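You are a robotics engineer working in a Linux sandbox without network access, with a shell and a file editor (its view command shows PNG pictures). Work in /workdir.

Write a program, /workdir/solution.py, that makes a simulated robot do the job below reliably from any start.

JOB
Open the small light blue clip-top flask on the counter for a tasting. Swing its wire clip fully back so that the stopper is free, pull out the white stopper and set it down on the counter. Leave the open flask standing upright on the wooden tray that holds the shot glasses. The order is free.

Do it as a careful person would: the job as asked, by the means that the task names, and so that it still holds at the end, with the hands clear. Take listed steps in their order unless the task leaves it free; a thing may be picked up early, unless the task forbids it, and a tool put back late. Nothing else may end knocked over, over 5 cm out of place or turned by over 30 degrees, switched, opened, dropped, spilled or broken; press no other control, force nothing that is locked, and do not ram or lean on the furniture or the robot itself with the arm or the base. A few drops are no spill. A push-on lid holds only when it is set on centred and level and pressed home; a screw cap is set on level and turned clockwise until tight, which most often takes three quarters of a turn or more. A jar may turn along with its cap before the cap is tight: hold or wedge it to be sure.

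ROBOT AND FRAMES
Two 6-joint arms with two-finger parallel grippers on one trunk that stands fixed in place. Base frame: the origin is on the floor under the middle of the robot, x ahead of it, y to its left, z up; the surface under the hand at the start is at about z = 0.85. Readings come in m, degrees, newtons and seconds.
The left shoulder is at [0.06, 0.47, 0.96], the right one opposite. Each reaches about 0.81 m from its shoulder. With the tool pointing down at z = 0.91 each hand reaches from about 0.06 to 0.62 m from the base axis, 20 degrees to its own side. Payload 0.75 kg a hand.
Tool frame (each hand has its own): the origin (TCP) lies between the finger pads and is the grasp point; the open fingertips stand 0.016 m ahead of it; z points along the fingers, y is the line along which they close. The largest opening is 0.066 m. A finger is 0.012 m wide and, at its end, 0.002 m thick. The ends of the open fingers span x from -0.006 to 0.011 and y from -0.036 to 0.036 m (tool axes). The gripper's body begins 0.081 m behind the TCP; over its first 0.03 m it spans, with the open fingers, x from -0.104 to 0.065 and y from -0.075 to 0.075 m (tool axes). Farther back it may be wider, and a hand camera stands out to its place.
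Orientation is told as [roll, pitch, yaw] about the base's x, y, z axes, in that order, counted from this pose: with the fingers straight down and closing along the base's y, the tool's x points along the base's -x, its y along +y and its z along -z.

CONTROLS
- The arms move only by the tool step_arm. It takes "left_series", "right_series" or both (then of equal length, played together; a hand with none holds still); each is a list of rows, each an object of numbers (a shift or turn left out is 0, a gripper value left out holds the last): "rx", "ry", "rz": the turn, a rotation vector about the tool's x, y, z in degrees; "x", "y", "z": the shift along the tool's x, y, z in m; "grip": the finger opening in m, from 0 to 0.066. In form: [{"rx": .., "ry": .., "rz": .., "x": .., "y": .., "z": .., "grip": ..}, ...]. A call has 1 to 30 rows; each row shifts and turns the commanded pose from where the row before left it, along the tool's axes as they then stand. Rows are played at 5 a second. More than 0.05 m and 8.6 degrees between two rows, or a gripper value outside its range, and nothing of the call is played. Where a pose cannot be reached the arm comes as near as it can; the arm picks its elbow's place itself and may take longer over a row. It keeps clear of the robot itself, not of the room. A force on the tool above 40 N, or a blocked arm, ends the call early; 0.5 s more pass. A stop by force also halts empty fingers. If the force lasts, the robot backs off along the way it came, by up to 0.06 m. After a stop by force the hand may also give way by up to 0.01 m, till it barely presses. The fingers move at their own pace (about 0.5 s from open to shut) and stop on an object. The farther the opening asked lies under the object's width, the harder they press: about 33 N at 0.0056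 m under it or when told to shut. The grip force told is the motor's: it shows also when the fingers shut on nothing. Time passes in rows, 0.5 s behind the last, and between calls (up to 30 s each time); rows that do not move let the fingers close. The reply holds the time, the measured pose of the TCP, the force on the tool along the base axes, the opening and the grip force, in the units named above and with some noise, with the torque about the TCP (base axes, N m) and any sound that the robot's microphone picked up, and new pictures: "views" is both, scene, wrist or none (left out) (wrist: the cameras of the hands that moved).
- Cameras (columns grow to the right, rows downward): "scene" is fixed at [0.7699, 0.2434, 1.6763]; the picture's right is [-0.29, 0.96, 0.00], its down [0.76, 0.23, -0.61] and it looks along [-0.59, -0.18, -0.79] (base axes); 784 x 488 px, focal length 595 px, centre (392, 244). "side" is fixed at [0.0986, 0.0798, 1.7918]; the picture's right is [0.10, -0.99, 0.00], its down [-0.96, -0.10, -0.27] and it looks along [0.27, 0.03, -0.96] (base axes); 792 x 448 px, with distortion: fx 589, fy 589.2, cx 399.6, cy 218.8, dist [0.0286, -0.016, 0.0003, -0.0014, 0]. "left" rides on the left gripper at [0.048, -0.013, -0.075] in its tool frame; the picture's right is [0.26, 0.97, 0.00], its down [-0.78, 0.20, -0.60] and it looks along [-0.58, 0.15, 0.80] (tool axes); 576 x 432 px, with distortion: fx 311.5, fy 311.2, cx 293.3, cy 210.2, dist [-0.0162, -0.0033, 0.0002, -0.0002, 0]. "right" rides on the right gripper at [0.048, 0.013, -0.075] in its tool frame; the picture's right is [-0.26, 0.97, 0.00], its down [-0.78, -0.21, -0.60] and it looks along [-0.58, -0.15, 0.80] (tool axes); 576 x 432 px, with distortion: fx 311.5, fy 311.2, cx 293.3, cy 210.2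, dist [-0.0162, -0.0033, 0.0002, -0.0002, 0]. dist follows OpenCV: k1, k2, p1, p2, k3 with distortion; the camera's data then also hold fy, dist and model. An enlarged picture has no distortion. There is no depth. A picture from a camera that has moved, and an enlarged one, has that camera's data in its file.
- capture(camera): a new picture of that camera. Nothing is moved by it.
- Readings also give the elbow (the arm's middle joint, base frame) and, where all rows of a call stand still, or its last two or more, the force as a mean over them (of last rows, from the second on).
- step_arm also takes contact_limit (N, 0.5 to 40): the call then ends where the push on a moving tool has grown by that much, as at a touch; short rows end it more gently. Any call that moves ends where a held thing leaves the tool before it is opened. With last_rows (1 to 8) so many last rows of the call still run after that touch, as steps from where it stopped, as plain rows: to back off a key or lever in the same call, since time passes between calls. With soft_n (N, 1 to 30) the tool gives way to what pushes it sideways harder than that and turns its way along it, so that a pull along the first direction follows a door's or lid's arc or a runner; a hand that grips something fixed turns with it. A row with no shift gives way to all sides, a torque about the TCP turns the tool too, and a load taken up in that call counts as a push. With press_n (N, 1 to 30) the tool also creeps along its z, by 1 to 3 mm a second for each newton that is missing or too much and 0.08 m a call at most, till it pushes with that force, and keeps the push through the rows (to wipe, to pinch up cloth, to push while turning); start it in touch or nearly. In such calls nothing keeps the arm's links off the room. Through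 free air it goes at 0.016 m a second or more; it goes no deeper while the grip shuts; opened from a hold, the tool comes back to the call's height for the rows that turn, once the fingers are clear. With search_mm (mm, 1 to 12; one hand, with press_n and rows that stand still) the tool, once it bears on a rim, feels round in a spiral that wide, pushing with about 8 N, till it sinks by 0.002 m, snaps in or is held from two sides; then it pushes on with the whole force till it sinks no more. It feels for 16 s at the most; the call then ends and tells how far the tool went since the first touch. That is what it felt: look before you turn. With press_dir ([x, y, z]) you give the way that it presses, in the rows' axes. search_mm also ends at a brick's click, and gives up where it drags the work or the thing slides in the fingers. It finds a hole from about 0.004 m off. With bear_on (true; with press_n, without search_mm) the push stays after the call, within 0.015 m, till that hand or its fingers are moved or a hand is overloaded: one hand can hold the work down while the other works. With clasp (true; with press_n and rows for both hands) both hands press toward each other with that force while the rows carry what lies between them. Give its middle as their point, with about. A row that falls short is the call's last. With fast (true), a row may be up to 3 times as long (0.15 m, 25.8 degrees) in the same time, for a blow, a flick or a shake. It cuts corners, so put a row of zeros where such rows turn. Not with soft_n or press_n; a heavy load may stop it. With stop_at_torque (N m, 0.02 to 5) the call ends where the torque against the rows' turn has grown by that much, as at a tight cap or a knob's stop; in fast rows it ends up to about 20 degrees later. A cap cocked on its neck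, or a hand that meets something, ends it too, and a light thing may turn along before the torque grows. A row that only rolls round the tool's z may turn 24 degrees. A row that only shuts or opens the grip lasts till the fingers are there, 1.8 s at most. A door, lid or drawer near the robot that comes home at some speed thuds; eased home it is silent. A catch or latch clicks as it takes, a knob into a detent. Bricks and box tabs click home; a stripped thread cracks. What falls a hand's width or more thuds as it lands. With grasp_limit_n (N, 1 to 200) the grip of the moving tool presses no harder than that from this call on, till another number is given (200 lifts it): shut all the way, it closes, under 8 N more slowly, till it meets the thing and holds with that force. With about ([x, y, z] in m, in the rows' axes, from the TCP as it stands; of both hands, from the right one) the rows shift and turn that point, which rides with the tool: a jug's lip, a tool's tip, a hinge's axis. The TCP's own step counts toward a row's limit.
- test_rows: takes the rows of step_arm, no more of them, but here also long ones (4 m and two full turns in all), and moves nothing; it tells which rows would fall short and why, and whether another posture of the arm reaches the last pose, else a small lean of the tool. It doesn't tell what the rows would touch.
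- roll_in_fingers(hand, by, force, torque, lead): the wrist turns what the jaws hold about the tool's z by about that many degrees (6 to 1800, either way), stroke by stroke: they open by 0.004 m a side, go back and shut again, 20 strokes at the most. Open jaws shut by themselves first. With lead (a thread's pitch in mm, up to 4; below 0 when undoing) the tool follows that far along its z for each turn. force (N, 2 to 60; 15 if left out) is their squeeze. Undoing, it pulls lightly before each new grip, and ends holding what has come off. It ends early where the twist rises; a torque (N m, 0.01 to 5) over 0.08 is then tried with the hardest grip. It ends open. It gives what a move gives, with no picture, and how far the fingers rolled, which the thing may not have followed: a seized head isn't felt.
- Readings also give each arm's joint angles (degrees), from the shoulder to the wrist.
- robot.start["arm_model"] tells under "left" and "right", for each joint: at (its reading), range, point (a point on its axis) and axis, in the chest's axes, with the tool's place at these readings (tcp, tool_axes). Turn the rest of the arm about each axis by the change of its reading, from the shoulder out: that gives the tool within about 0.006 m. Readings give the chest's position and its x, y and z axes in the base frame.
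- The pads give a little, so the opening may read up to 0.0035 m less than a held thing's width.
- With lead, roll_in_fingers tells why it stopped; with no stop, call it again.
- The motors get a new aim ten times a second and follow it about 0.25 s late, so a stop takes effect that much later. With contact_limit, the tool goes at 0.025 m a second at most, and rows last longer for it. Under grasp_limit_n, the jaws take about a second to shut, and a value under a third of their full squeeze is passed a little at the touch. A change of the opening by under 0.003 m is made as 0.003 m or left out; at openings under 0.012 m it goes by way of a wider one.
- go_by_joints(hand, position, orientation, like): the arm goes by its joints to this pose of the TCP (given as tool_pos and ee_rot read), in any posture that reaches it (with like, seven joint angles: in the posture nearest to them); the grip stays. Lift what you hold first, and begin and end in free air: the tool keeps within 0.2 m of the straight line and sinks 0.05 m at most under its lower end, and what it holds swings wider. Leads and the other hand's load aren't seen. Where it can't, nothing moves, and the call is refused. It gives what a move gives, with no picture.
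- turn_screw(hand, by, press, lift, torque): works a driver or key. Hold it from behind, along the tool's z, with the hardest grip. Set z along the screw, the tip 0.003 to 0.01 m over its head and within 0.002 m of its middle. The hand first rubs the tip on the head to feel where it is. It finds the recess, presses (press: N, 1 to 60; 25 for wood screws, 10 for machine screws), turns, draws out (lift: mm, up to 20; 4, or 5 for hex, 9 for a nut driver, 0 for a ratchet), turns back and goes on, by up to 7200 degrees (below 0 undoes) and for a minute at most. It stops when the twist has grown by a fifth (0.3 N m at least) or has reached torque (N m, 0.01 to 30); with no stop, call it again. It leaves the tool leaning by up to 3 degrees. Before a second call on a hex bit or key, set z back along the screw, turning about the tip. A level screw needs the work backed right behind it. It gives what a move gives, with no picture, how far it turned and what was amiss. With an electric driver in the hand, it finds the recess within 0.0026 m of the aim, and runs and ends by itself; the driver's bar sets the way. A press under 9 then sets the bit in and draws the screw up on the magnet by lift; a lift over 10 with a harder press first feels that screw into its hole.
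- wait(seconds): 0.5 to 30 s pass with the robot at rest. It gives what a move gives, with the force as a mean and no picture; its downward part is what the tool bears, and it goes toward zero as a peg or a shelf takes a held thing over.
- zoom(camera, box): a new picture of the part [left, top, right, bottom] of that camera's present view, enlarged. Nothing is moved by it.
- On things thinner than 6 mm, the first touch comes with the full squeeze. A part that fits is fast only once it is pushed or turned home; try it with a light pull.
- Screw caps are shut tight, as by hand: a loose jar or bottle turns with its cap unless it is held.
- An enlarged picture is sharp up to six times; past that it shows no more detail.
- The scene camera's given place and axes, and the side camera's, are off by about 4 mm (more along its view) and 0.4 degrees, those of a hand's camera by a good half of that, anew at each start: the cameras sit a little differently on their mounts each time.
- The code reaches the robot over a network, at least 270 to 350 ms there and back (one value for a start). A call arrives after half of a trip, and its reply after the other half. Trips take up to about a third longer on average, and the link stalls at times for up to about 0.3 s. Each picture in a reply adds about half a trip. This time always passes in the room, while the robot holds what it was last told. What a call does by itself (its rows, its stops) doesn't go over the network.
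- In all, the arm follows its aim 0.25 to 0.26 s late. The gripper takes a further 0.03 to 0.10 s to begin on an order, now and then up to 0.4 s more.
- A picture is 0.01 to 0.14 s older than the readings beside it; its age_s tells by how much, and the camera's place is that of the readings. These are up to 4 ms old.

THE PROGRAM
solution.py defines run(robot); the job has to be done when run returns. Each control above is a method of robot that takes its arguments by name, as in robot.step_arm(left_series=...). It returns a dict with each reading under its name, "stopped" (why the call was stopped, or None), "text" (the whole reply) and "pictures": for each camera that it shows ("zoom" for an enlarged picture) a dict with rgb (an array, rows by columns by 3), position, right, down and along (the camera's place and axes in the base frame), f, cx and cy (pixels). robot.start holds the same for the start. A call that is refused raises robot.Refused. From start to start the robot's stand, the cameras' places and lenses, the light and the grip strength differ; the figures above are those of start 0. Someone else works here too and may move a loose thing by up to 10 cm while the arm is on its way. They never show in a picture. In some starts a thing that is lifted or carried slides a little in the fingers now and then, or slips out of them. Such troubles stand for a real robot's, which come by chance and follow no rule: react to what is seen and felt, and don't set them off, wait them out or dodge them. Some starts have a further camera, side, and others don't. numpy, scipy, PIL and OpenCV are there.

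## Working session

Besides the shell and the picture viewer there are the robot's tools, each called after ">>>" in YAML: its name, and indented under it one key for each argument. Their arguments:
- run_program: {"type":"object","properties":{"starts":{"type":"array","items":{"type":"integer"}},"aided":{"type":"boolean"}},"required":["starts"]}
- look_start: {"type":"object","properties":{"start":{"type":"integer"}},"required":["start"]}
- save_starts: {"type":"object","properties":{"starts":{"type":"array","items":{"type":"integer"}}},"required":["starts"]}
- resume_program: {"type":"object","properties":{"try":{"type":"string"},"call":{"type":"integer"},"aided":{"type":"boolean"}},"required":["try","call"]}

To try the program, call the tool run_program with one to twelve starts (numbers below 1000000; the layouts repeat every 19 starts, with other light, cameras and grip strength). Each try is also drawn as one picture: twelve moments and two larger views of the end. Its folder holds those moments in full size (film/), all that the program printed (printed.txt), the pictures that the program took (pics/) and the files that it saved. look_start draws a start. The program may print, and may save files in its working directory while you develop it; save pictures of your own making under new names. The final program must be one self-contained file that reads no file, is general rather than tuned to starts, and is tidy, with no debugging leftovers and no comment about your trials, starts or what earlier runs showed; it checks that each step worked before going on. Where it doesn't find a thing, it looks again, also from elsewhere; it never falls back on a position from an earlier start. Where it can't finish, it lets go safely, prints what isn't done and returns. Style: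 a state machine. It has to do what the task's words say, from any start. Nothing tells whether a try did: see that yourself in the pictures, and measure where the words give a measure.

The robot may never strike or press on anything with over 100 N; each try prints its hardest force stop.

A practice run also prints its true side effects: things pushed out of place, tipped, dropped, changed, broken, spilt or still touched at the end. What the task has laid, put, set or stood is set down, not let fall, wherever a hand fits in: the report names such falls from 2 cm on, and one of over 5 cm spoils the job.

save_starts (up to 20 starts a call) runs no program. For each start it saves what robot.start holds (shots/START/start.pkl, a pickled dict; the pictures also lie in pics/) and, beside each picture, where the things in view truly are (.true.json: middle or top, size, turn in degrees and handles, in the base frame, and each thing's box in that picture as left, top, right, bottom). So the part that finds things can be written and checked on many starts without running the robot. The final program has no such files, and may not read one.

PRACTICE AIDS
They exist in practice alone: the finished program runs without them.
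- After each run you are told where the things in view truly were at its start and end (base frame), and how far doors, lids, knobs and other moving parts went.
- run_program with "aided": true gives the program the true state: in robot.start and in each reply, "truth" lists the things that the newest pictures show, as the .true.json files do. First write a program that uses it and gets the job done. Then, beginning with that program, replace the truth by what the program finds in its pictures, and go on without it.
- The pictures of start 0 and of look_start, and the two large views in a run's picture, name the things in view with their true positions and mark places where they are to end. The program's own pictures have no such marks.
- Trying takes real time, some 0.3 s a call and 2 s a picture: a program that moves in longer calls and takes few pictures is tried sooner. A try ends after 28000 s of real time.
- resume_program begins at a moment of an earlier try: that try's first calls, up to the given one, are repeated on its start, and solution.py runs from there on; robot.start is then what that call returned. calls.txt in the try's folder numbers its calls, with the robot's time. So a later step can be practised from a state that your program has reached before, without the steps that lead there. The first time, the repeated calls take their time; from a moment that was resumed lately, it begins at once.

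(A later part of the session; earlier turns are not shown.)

```bash
cd /workdir && sed -n 107,122p runs/072_start117/calls.txt | cut -c1-260; ls runs/072_start117/pics | sed -n 1,200p | grep png | tr '\n' ' '; echo; sed -n 935,1300p solution.py
```

```text
107 231.7 s zoom
108 236.3 s step_arm
109 237.9 s go_by_joints
110 238.3 s zoom
111 238.8 s zoom
112 242.0 s step_arm
113 243.1 s go_by_joints
114 244.4 s step_arm
115 245.8 s step_arm
116 246.9 s go_by_joints
117 248.6 s step_arm
118 251.0 s step_arm
119 252.8 s go_by_joints
120 253.8 s go_by_joints
121 254.9 s go_by_joints
122 255.2 s capture
000_left.png 000_right.png 000_scene.png 000_side.png 003_scene.png 004_side.png 005_zoom.png 007_zoom.png 011_scene.png 012_side.png 013_zoom.png 014_zoom.png 016_left.png 018_zoom.png 019_left.png 022_left.png 023_zoom.png 026_left.png 027_zoom.png 029_left.png 030_zoom.png 037_zoom.png 038_zoom.png 043_right.png 044_zoom.png 047_right.png 048_zoom.png 050_right.png 051_zoom.png 054_right.png 055_zoom.png 074_left.png 075_zoom.png 082_right.png 083_zoom.png 090_left.png 091_zoom.png 094_left.png 095_zoom.png 097_left.png 098_zoom.png 106_right.png 107_zoom.png 129_right.png 130_zoom.png 133_zoom.png 134_zoom.png 147_scene.png 148_side.png 149_zoom.png 150_zoom.png 153_right.png 154_zoom.png 157_right.png 158_zoom.png 187_scene.png 188_side.png 189_zoom.png 190_zoom.png 193_right.png 194_zoom.png 197_right.png 198_zoom.png 205_right.png 206_zoom.png 208_right.png 209_zoom.png 224_zoom.png 225_zoom.png 247_scene.png 248_side.png 249_zoom.png 250_zoom.png 253_scene.png 254_side.png 255_zoom.png 256_zoom.png 257_left.png 258_zoom.png 260_left.png 262_left.png 263_zoom.png 265_left.png 266_zoom.png 268_left.png 269_zoom.png 274_zoom.png 275_zoom.png 279_right.png 280_zoom.png 283_right.png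 284_zoom.png 299_right.png 300_zoom.png 303_zoom.png 304_zoom.png 306_left.png 307_zoom.png 310_scene.png 311_side.png 
NEAR = np.array([3.0, 3.0, 3.0, 2.0, 2.0, 2.0, 2.0])
STEADY = np.array([3.0, 3.0, 3.0, 0.7, 0.7, 1.0, 2.0])


class State(Enum):
    """The steps of the job; each value names the method that does it and returns the next state."""
    SURVEY = "survey"
    APPROACH = "approach"
    HOLD_NECK = "hold_neck"
    PRESENT = "present"
    RELEASE_CATCH = "release_catch"
    HOLD_BODY = "hold_body"
    SWING_CLIP = "swing_clip"
    CARRY = "carry"
    STEADY_FLASK = "steady_flask"
    PULL_STOPPER = "pull_stopper"
    LAY_STOPPER = "lay_stopper"
    LEAVE_FLASK = "leave_flask"
    RECOVER = "recover"
    STAND_UP = "stand_up"
    DRAW_NEARER = "draw_nearer"
    TURN_ON_TRAY = "turn_on_tray"
    SEEK_STOPPER = "seek_stopper"
    DONE = "done"


class Job:
    MOST_VISITS = 12

    def __init__(self, robot):
        self.failures = (Trouble, robot.Refused, cv2.error, np.linalg.LinAlgError)
        self.rig = Rig(robot)
        self.holder, self.opener = self.arms = tuple(self.rig.arms.values())
        self.views, self.surveyed, self.misses = {}, [], []
        self.tray = self.stopper_spot = None
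        self.standing = self.held = None
        self.body_grip = AT_BODY
        self.clip, self.vain_swings = 0.0, 0
        self.stopper_out = self.stopper_laid = self.flask_left = self.pick_failed = False

    def run(self):
        state, visits, reason = State.SURVEY, Counter(), "a step had no effect"
        while state is not State.DONE and visits[state] < self.MOST_VISITS:
            visits[state] += 1
            try:
                state = getattr(self, state.value)()
            except self.failures as failure:
                state, reason = State.RECOVER, failure
        if state is not State.DONE:
            self.give_up()
        parts = {"the clip is not swung back": self.clip_back, "the stopper is not out": self.stopper_out,
                 "the stopper is not seen on the counter": self.stopper_laid,
                 "the open flask is not left standing on the tray": self.flask_left}
        if not all(parts.values()):
            print(f"Not finished ({reason}):", "; ".join(part for part, done in parts.items() if not done))

    def give_up(self):
        for arm in (self.opener, self.holder):
            for _ in range(4):
                with suppress(*self.failures):
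                    self.clear(arm)
                    break
            else:
                print(f"The {arm.side} hand could not be drawn back.")

    # ------------------------------------------------------------ the usual states

    def survey(self):
        """Finds the tray and the flask."""
        tray = None
        for views in self.vantages():
            tray = tray or find_tray(views.values(), self.tray)
            if tray:
                self.tray = tray
                self.holder.flask = flask = self.spot_flask(views)
                if flask:
                    return State.APPROACH if flask.pose.tilt < FALLEN_TILT else State.STAND_UP
        raise Trouble(f"the {'flask' if tray else 'tray'} is not to be seen")

    def approach(self):
        """Brings the holder up to the flask, and makes sure that the flask has not been moved meanwhile."""
        holder = self.holder
        self.travel(holder, AT_NECK.at(holder, back=0.1))
        again = self.spot_flask(self.overview())
        if again and norm(again.top - holder.flask.top) > 0.02:
            holder.flask = again
            return State.APPROACH if again.pose.tilt < FALLEN_TILT else State.RECOVER
        flask = self.look(holder, UNSURE, reach=0.06)
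        holder.flask = facing(flask, charm_way(self.rig.view(holder.side), flask.pose) + 0.2 * flask.pose.R[:, 0])
        holder.move(AT_NECK.at(holder, back=0.05))
        self.look(holder, NEAR, clip=True)
        return State.HOLD_NECK if self.clip < CLIP_FREE else State.HOLD_BODY

    def hold_neck(self):
        self.take_flask(AT_NECK)
        return State.PRESENT

    def present(self):
        """Brings the opener over the held flask; first moves the flask if it stands badly for what is left to do."""
        opener = self.opener
        opener.flask = Flask(self.sighted())
        axes = OVERLOOK.at(opener).R
        if not self.suits_both(opener.flask.pose):
            axes = self.easy_axes() if self.clip > 50.0 else None
        if axes is None:
            self.bring_to_middle()
            opener.flask = Flask(self.sighted())
            axes = OVERLOOK.at(opener).R
        opener.grip(CATCH_OPENING)
        self.travel(opener, OVERLOOK.aimed(opener, axes, back=0.06))
        self.look(opener, UNSURE, reach=0.08)
        return State.RELEASE_CATCH if self.clip < CLIP_FREE else State.SWING_CLIP

    def release_catch(self):
        """Sets a fingertip on the stopper behind the clip's bar, and pushes harder until the bar gives way."""
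        holder, opener = self.arms
        opener.move(OVER_CATCH.at(opener, back=0.03))
        self.look(opener, NEAR)
        self.home_in(opener, OVER_CATCH)
        if not opener.touch_down(0.014):
            raise Trouble("the fingertip missed the stopper")
        forward = opener.flask.pose.R[:, 0]
        # Along an arm its joints' friction bears most of the load, so less of that part is commanded.
        push, brace = (forward - 0.6 * (forward @ arm.outward) * arm.outward for arm in (opener, holder))
        self.strain([(force * push - (2.0 + 0.1 * force) * UP, -force * brace - 3.0 * UP)
                     for force in np.arange(6.0, 37.0, 2.5)], 0.015 * forward)
        opener.move(opener.pose.shifted(0.015 * UP - 0.003 * forward),
                    OVERLOOK.at(opener, back=0.02).shifted(0.01 * UP))
        self.straighten()
        self.look(opener, JOSTLED, reach=0.04, clip=True)
        return State.HOLD_NECK if self.clip < CLIP_FREE else State.HOLD_BODY

    def hold_body(self):
        """Takes the flask under the clip's pivot, which leaves the clip its whole way."""
        presented = self.holder.holding
        self.take_body()
        if presented:
            return State.SWING_CLIP
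        return self.after_clip() if self.clip_back else State.PRESENT

    def swing_clip(self):
        """Leads the clip round to its stop with one finger, which starts just clear of the stopper's rim."""
        opener = self.opener
        opener.grip(STOPPER_OPENING)
        axes = OVERLOOK.at(opener).R if self.clip < 50.0 else opener.goal.R
        opener.move(OVERLOOK.aimed(opener, axes))
        frame = self.look(opener, JOSTLED, reach=0.04, clip=True).pose
        if self.clip < CLIP_FREE:
            raise Trouble("the clip is on its catch")
        before = self.clip
        finger = axes @ FINGERTIP - 0.5 * STOPPER_OPENING * np.sign(axes[:, 1] @ frame.R[:, 0]) * axes[:, 1]
        side = np.sign(frame.inverse()(opener.chain.shoulder)[1])
        angles = np.linspace(min(self.clip, 65.0) - 13.0, CLIP_OPEN + 10.0, 9)
        tips = clip_point(angles, np.interp(angles, (0.0, 25.0, 45.0), (0.0305, 0.033, 0.03)),
                          side * np.interp(angles, (22.0, 50.0), (1.1, 0.2)))
        path = [Pose(tip - finger, axes) for tip in frame(tips)]
        opener.move(path[0].shifted(0.006 * UP), within=0.002)
        if self.clip < 28.0 and opener.touch_down(0.01, LIGHT_TOUCH):
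            rise = opener.pose.p[2] + 0.002 - path[0].p[2]
            path = [pose.shifted(rise * share * UP) for pose, share in zip(path, np.linspace(1.0, 0.0, len(path)))]
        elif self.clip < 28.0:
            # A finger that misses the rim is too far out to catch the wire.
            path = [pose.shifted(0.004 * level(heading_of(axes[:, 2]))) for pose in path]
        if opener.feel(*path):
            opener.touch_down(0.014, LIGHT_TOUCH)
        opener.move(opener.pose.backed(0.012).shifted(0.018 * UP), OVERLOOK.aimed(opener, axes))
        self.look(opener, NEAR, clip=True)
        if self.clip_back:
            return self.after_clip()
        if self.clip > before + 5.0 or self.clip < 50.0:
            return State.SWING_CLIP
        self.vain_swings += 1
        self.body_grip = replace(AT_BODY, z=max(self.body_grip.z - 2.0, AT_BODY.z - 4.0))
        return State.HOLD_BODY

    def carry(self):
        """Stands the flask on the tray, as near to its middle as the opener's reach allows."""
        self.park(self.opener)
        foot = self.sighted().p
        self.lift_flask(CARRY_LIFT)
        for _ in range(3):
            before = self.tray
            toward = self.opener.chain.shoulder - before.p
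            spot = before.p + np.clip(norm(toward) - PULL_REACH, 0.04, 0.11) * level(heading_of(toward))
            goal = self.carried(foot, spot)
            self.move_flask(goal.shifted(CARRY_LIFT * UP))
            self.tray = find_tray(self.overview().values(), before) or before
            if norm(self.tray.p - before.p) < 0.015:
                break
        self.set_down(goal.shifted(TRAY_FLOOR * UP))
        if beyond_tray(self.tray, self.sighted().p) > -0.015:
            raise Trouble("the flask has missed the tray")
        return State.STEADY_FLASK

    def steady_flask(self):
        """Lets the flask settle, sees whether the clip has stayed back, and takes a new grip."""
        self.take_body(clip=True)
        return self.after_clip() if self.clip_back else State.PRESENT

    def pull_stopper(self):
        """Grips the stopper's head and pulls against the holder, harder and harder, until it comes up."""
        opener = self.opener
        opener.flask = Flask(self.sighted())
        axes = self.easy_axes()
        if axes is None:
            self.bring_to_middle()
            return State.PULL_STOPPER
        opener.grip(STOPPER_OPENING)
        self.travel(opener, AT_STOPPER.aimed(opener, axes, back=0.06).backed(0.02))
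        self.look(opener, UNSURE, reach=0.06)
        opener.move(AT_STOPPER.aimed(opener, axes, back=0.02).backed(0.015))
        self.look(opener, JOSTLED, clip=True)
        if not self.clip_back:
            return State.SWING_CLIP
        self.home_in(opener, AT_STOPPER)
        if not opener.grasp():
            raise Trouble("the fingers missed the stopper")
        if not self.strain([(force * UP, -0.9 * force * UP) for force in np.arange(8.0, 54.0, 3.0)], 0.012 * UP):
            raise Trouble("the stopper does not come out")
        if not opener.holding:
            raise Trouble("the fingers slid off the stopper")
        self.stopper_out = True
        return State.LAY_STOPPER

    def lay_stopper(self):
        """Sets the stopper down on a bare place of the counter, and sees whether it is there."""
        opener = self.opener
        spot = self.bare_spot(np.linalg.norm(COUNTER - self.holder.flask.pose.p - [0.0, 0.02, 0.0], axis=2) > 0.14)
        self.stopper_spot = spot + 0.01 * UP
        # Dipping more than in the pull makes the stopper lean, but keeps the hand's camera off the counter.
        dip = np.interp(np.degrees(np.arcsin(-opener.pose.R[2, 2])), (13.0, 37.0, 45.0), (30.5, 37.0, 45.0))
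        over = Pose(spot + 0.05 * UP, aim(1.3 * heading_of(spot - opener.chain.shoulder), dip))
        high = max(opener.pose.p[2] + 0.01, COUNTER_Z + 0.19)
        opener.move(raised(opener.pose, high), raised(over, high - 0.04), over)
        if not (opener.holding and opener.touch_down(0.06)):
            raise Trouble("the stopper has not been set down")
        opener.let_go(slack=0.02)
        self.park(opener)
        self.stopper_laid = find_stopper(self.overview().values(), self.stopper_spot, 0.08) is not None
        return self.after_clip()

    def leave_flask(self):
        """Lets the flask go, and sees whether it has stayed upright with its clip back."""
        holder = self.holder
        self.park(self.opener)
        holder.let_go()
        holder.move(holder.pose.shifted(-0.022 * level(heading_of(holder.pose.R[:, 2]))), speed=0.04)
        if (self.standing.inverse() @ self.look(holder, JOSTLED, clip=True).pose).tilt > 12.0:
            raise Trouble("the flask has not stayed upright")
        if not self.clip_back:
            raise Trouble("the clip has not stayed back")
        self.park(holder)
        self.flask_left = True
        return State.DONE if self.stopper_laid else State.SEEK_STOPPER

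    def after_clip(self):
        """The next state while the flask is held with its clip back."""
        if not self.on_tray:
            return State.CARRY
        return State.LEAVE_FLASK if self.stopper_out else State.PULL_STOPPER

    # ------------------------------------------------------------ the states after a mishap

    def recover(self):
        """Goes on with a stopper that is in hand; else clears the hands, so that all can be looked at afresh."""
        self.rig.relax(*self.arms)
        if self.stopper_out and not self.stopper_laid and self.opener.holding:
            return State.LAY_STOPPER
        self.clear(self.opener)
        self.clear(self.holder)
        return State.DONE if self.flask_left else State.SURVEY

    def stand_up(self):
        """Takes the fallen flask from above, turns it upright and stands it between the arms."""
        self.opener.flask = self.holder.flask
        choice = self.easiest([(arm, OVER_FALLEN.at(arm).backed(0.05)) for arm in self.arms])
        if self.on_tray and (self.pick_failed or not choice):
            return State.TURN_ON_TRAY
        if not choice:
            return State.DRAW_NEARER
        arm = choice[0]
        held = self.pick_fallen(arm, OVER_FALLEN)
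        goal = upright(*self.middle(), 160.0 if arm is self.holder else 180.0) @ rolled_toward(held, WRIST).inverse()
        arm.go(goal.shifted(0.13 * UP), roll_first=True)
        arm.move(goal.shifted(LOW_LIFT * UP))
        arm.move(arm.pose.turned(righting(self.sighted_axis(arm.pose @ held)), arm.pose.p))
        if not arm.touch_down(0.07):
            raise Trouble("the flask met nothing to stand on")
        self.rig.relax(arm)
        for opening in (arm.opening + 0.008, WIDE_OPEN):
            arm.grip(opening)
            self.rig.robot.wait(seconds=ROCKING_TIME)
        # The flask narrows upward, so rising first frees a finger that still lies on it.
        arm.move(arm.pose.shifted(0.025 * UP), speed=0.03)
        self.park(arm)
        return State.SURVEY

    def draw_nearer(self):
        """Sets the opener's fingertips down behind a flask that lies too far out, and rakes it in."""
        opener = self.opener
        belly = opener.flask.pose(BELLY)
        outward = heading_of(belly - opener.chain.shoulder)
        axes = self.rake_axes(belly, outward)
        ahead = level(heading_of(axes[:, 2]))
        opener.go(raised(Pose(belly, axes).backed(0.11), COUNTER_Z + 0.12))
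        opener.move(Pose(self.look(opener, UNSURE, reach=0.06).pose(BELLY), axes).backed(0.07))
        behind = Pose(self.look(opener, JOSTLED).pose(BELLY) + 0.055 * ahead - axes @ FINGERTIP, axes)
        opener.grip(RAKE_OPENING)
        opener.move(behind.shifted(0.04 * UP), behind.shifted(0.01 * UP))
        opener.touch_down(0.035, LIGHT_TOUCH)
        opener.stay()
        spot = self.bare_spot(opener.chain.reach(COUNTER) < PICK_REACH, aside=-0.15) + 0.025 * level(outward)
        start, end = opener.goal, Pose(np.append(spot[:2], opener.goal.p[2]), aim(outward, 70.0))
        opener.feel(*(start.toward(end, share) for share in np.linspace(0.1, 1.0, 10)))
        opener.move(opener.pose.shifted(0.015 * level(outward) + 0.05 * UP))
        self.clear(opener)
        return State.SURVEY

    def turn_on_tray(self):
        """Lays a flask that has fallen on the tray down again so that the holder can stand it up."""
        holder = self.holder
        stances = [replace(OVER_FALLEN, z=55.0, dip=dip) for dip in (0.0, -12.0, -24.0, -36.0)]
        choice = self.easiest([(holder, stance.at(holder), stance) for stance in stances])
        if not choice:
            raise Trouble("the fallen flask is out of reach")
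        held = rolled_toward(self.pick_fallen(holder, choice[2]), WRIST)
        spot = self.tray.p + 0.05 * level(heading_of(self.opener.chain.shoulder - self.tray.p)) + 0.05 * UP
        bend = holder.chain.bend
        goal = max((upright(*spot, heading) @ LYING @ HALF_ROUND for heading in range(-180, 180, 30)),
                   key=lambda pose: min(bend(pose @ held.inverse()), bend(OVER_FALLEN.at(holder, flask=pose))))
        holder.go(goal.shifted(0.07 * UP - 0.03 * holder.outward) @ held.inverse())
        holder.move(goal @ held.inverse())
        self.clear(holder)
        return State.SURVEY

    def seek_stopper(self):
        """Looks again, more widely and from more places, for a stopper that was not seen at its spot."""
        for views in self.vantages():
            place = find_stopper(views.values(), self.stopper_spot, 0.2)
            if place is not None and beyond_tray(self.tray, place) > 0.01:
                self.stopper_laid = True
                return State.DONE
        raise Trouble("the stopper is lost")

    # ------------------------------------------------------------ looking

    @property
    def parts(self):
        return (BODY,) if self.stopper_out else (BODY, STOPPER)

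    @property
    def on_tray(self):
        return beyond_tray(self.tray, self.holder.flask.pose(BELLY)) < 0.0

    @property
    def clip_back(self):
        """Whether the clip was last seen at its stop.

        More error is allowed once swings take it no farther, and without the stopper to go by.
        """
        return self.clip > CLIP_BACK - min(self.vain_swings + 3.0 * self.stopper_out, 5.0)

    def overview(self):
        return {camera: self.rig.view(camera) for camera in self.rig.fixed}

    def vantages(self):
```

```bash
cd /workdir && sed -n 1,40p solution.py; grep -n -i "truth\|open(\|pickle\|imwrite\|debug\|start [0-9]\|trial" solution.py; python -m py_compile solution.py && echo compiled
```

```text
"""Opens the clip-top flask, leaves it standing on the tray and lays its stopper on the counter.

The left hand is the holder, the right hand the opener. The holder takes the flask by the neck while
the opener pushes the clip off its catch, then by the body while the opener swings the clip back.
The holder carries the flask to the tray, still stoppered so that it cannot spill, and steadies it
there while the opener pulls the stopper. The arms' readings are too far off to be shared, so each
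hand keeps its own estimate of the flask and works by its own camera.
"""
from collections import Counter
from contextlib import suppress
from dataclasses import dataclass, replace
from enum import Enum

import cv2
import numpy as np
from scipy.ndimage import gaussian_filter1d
from scipy.spatial.transform import Rotation

MM = 0.001
UP = np.array([0.0, 0.0, 1.0])
TOOL_DOWN = np.diag([-1.0, 1.0, -1.0])
COUNTER_Z = 0.85


# ---------------------------------------------------------------- geometry

def turn(vector):
    """Rotation matrix of a rotation vector given in degrees."""
    return Rotation.from_rotvec(vector, degrees=True).as_matrix()


def turn_of(matrix):
    """Rotation vector, in degrees, of a rotation matrix."""
    return Rotation.from_matrix(matrix).as_rotvec(degrees=True)


def norm(vector):
    return float(np.linalg.norm(vector))


compiled
```

```bash
cd /workdir && python - <<'E'
from PIL import Image, ImageDraw
d='runs/072_start117/pics/'
names=['133_zoom','134_zoom','149_zoom','150_zoom','189_zoom','224_zoom','249_zoom','303_zoom']
W,H=320,260
im=Image.new('RGB',(4*W,2*H))
for i,n in enumerate(names):
    p=Image.open(d+n+'.png').convert('RGB'); p.thumbnail((W,H))
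    ImageDraw.Draw(p).text((3,3),n,fill=(255,255,0))
    im.paste(p,((i%4)*W,(i//4)*H))
im.save('tmp/s117_sheet.png')
E
```

```text
(no output)
```

View /workdir/tmp/s117_sheet.png

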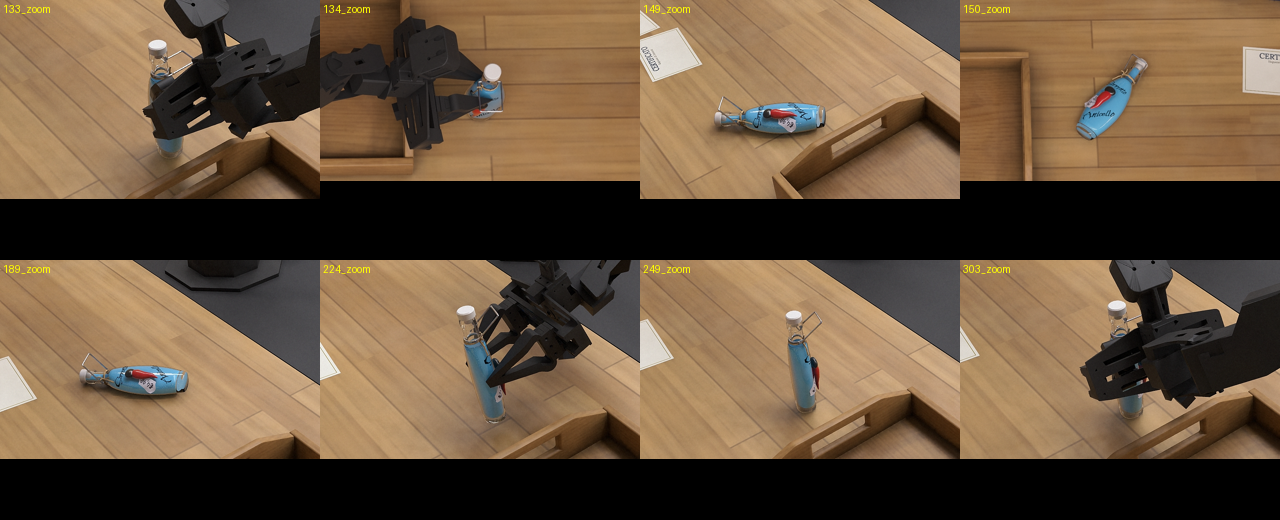

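View /workdir/runs/072_start105/film.png

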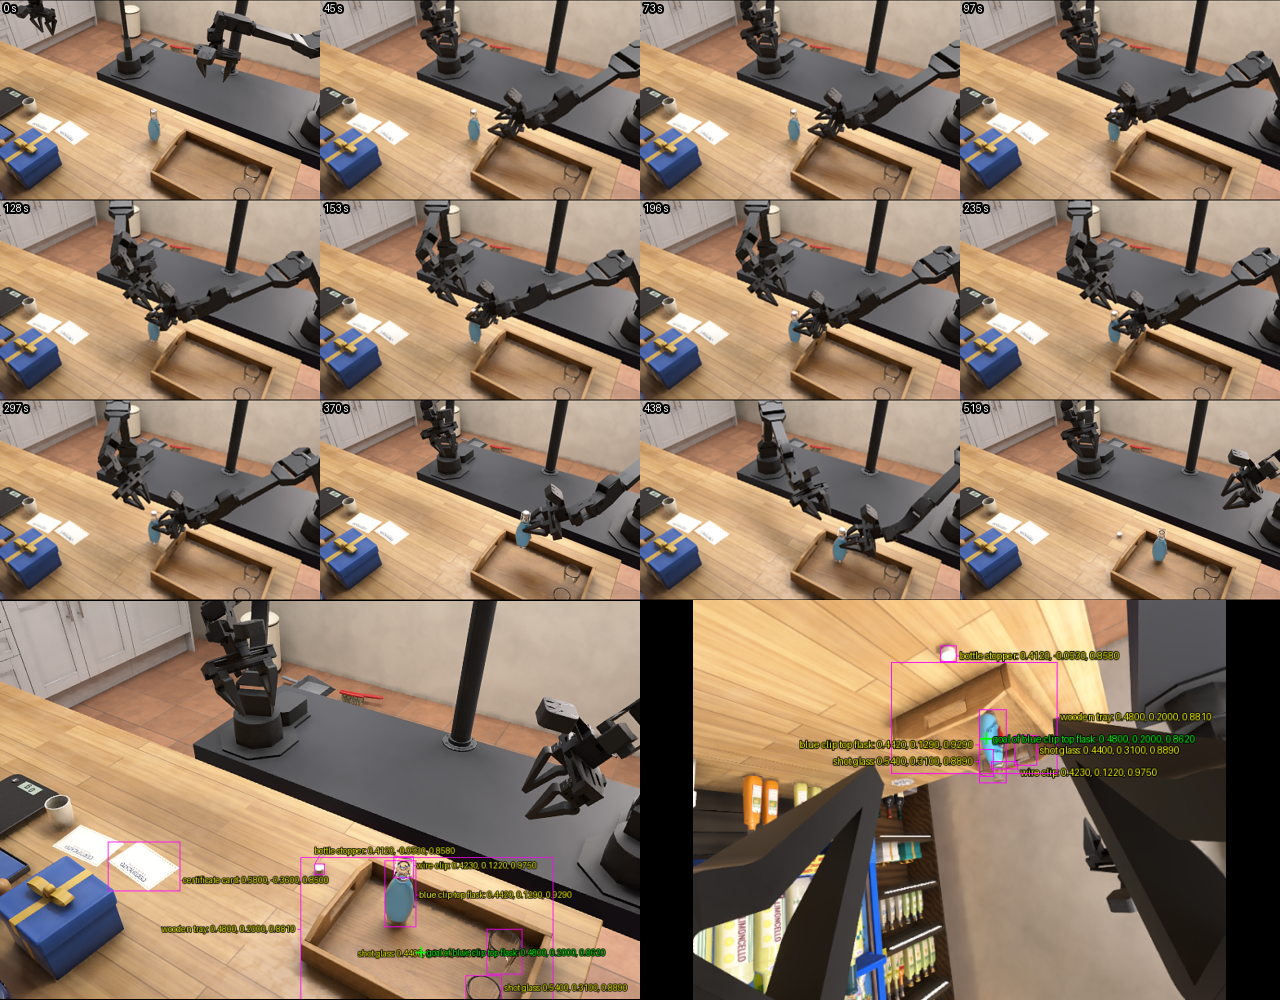

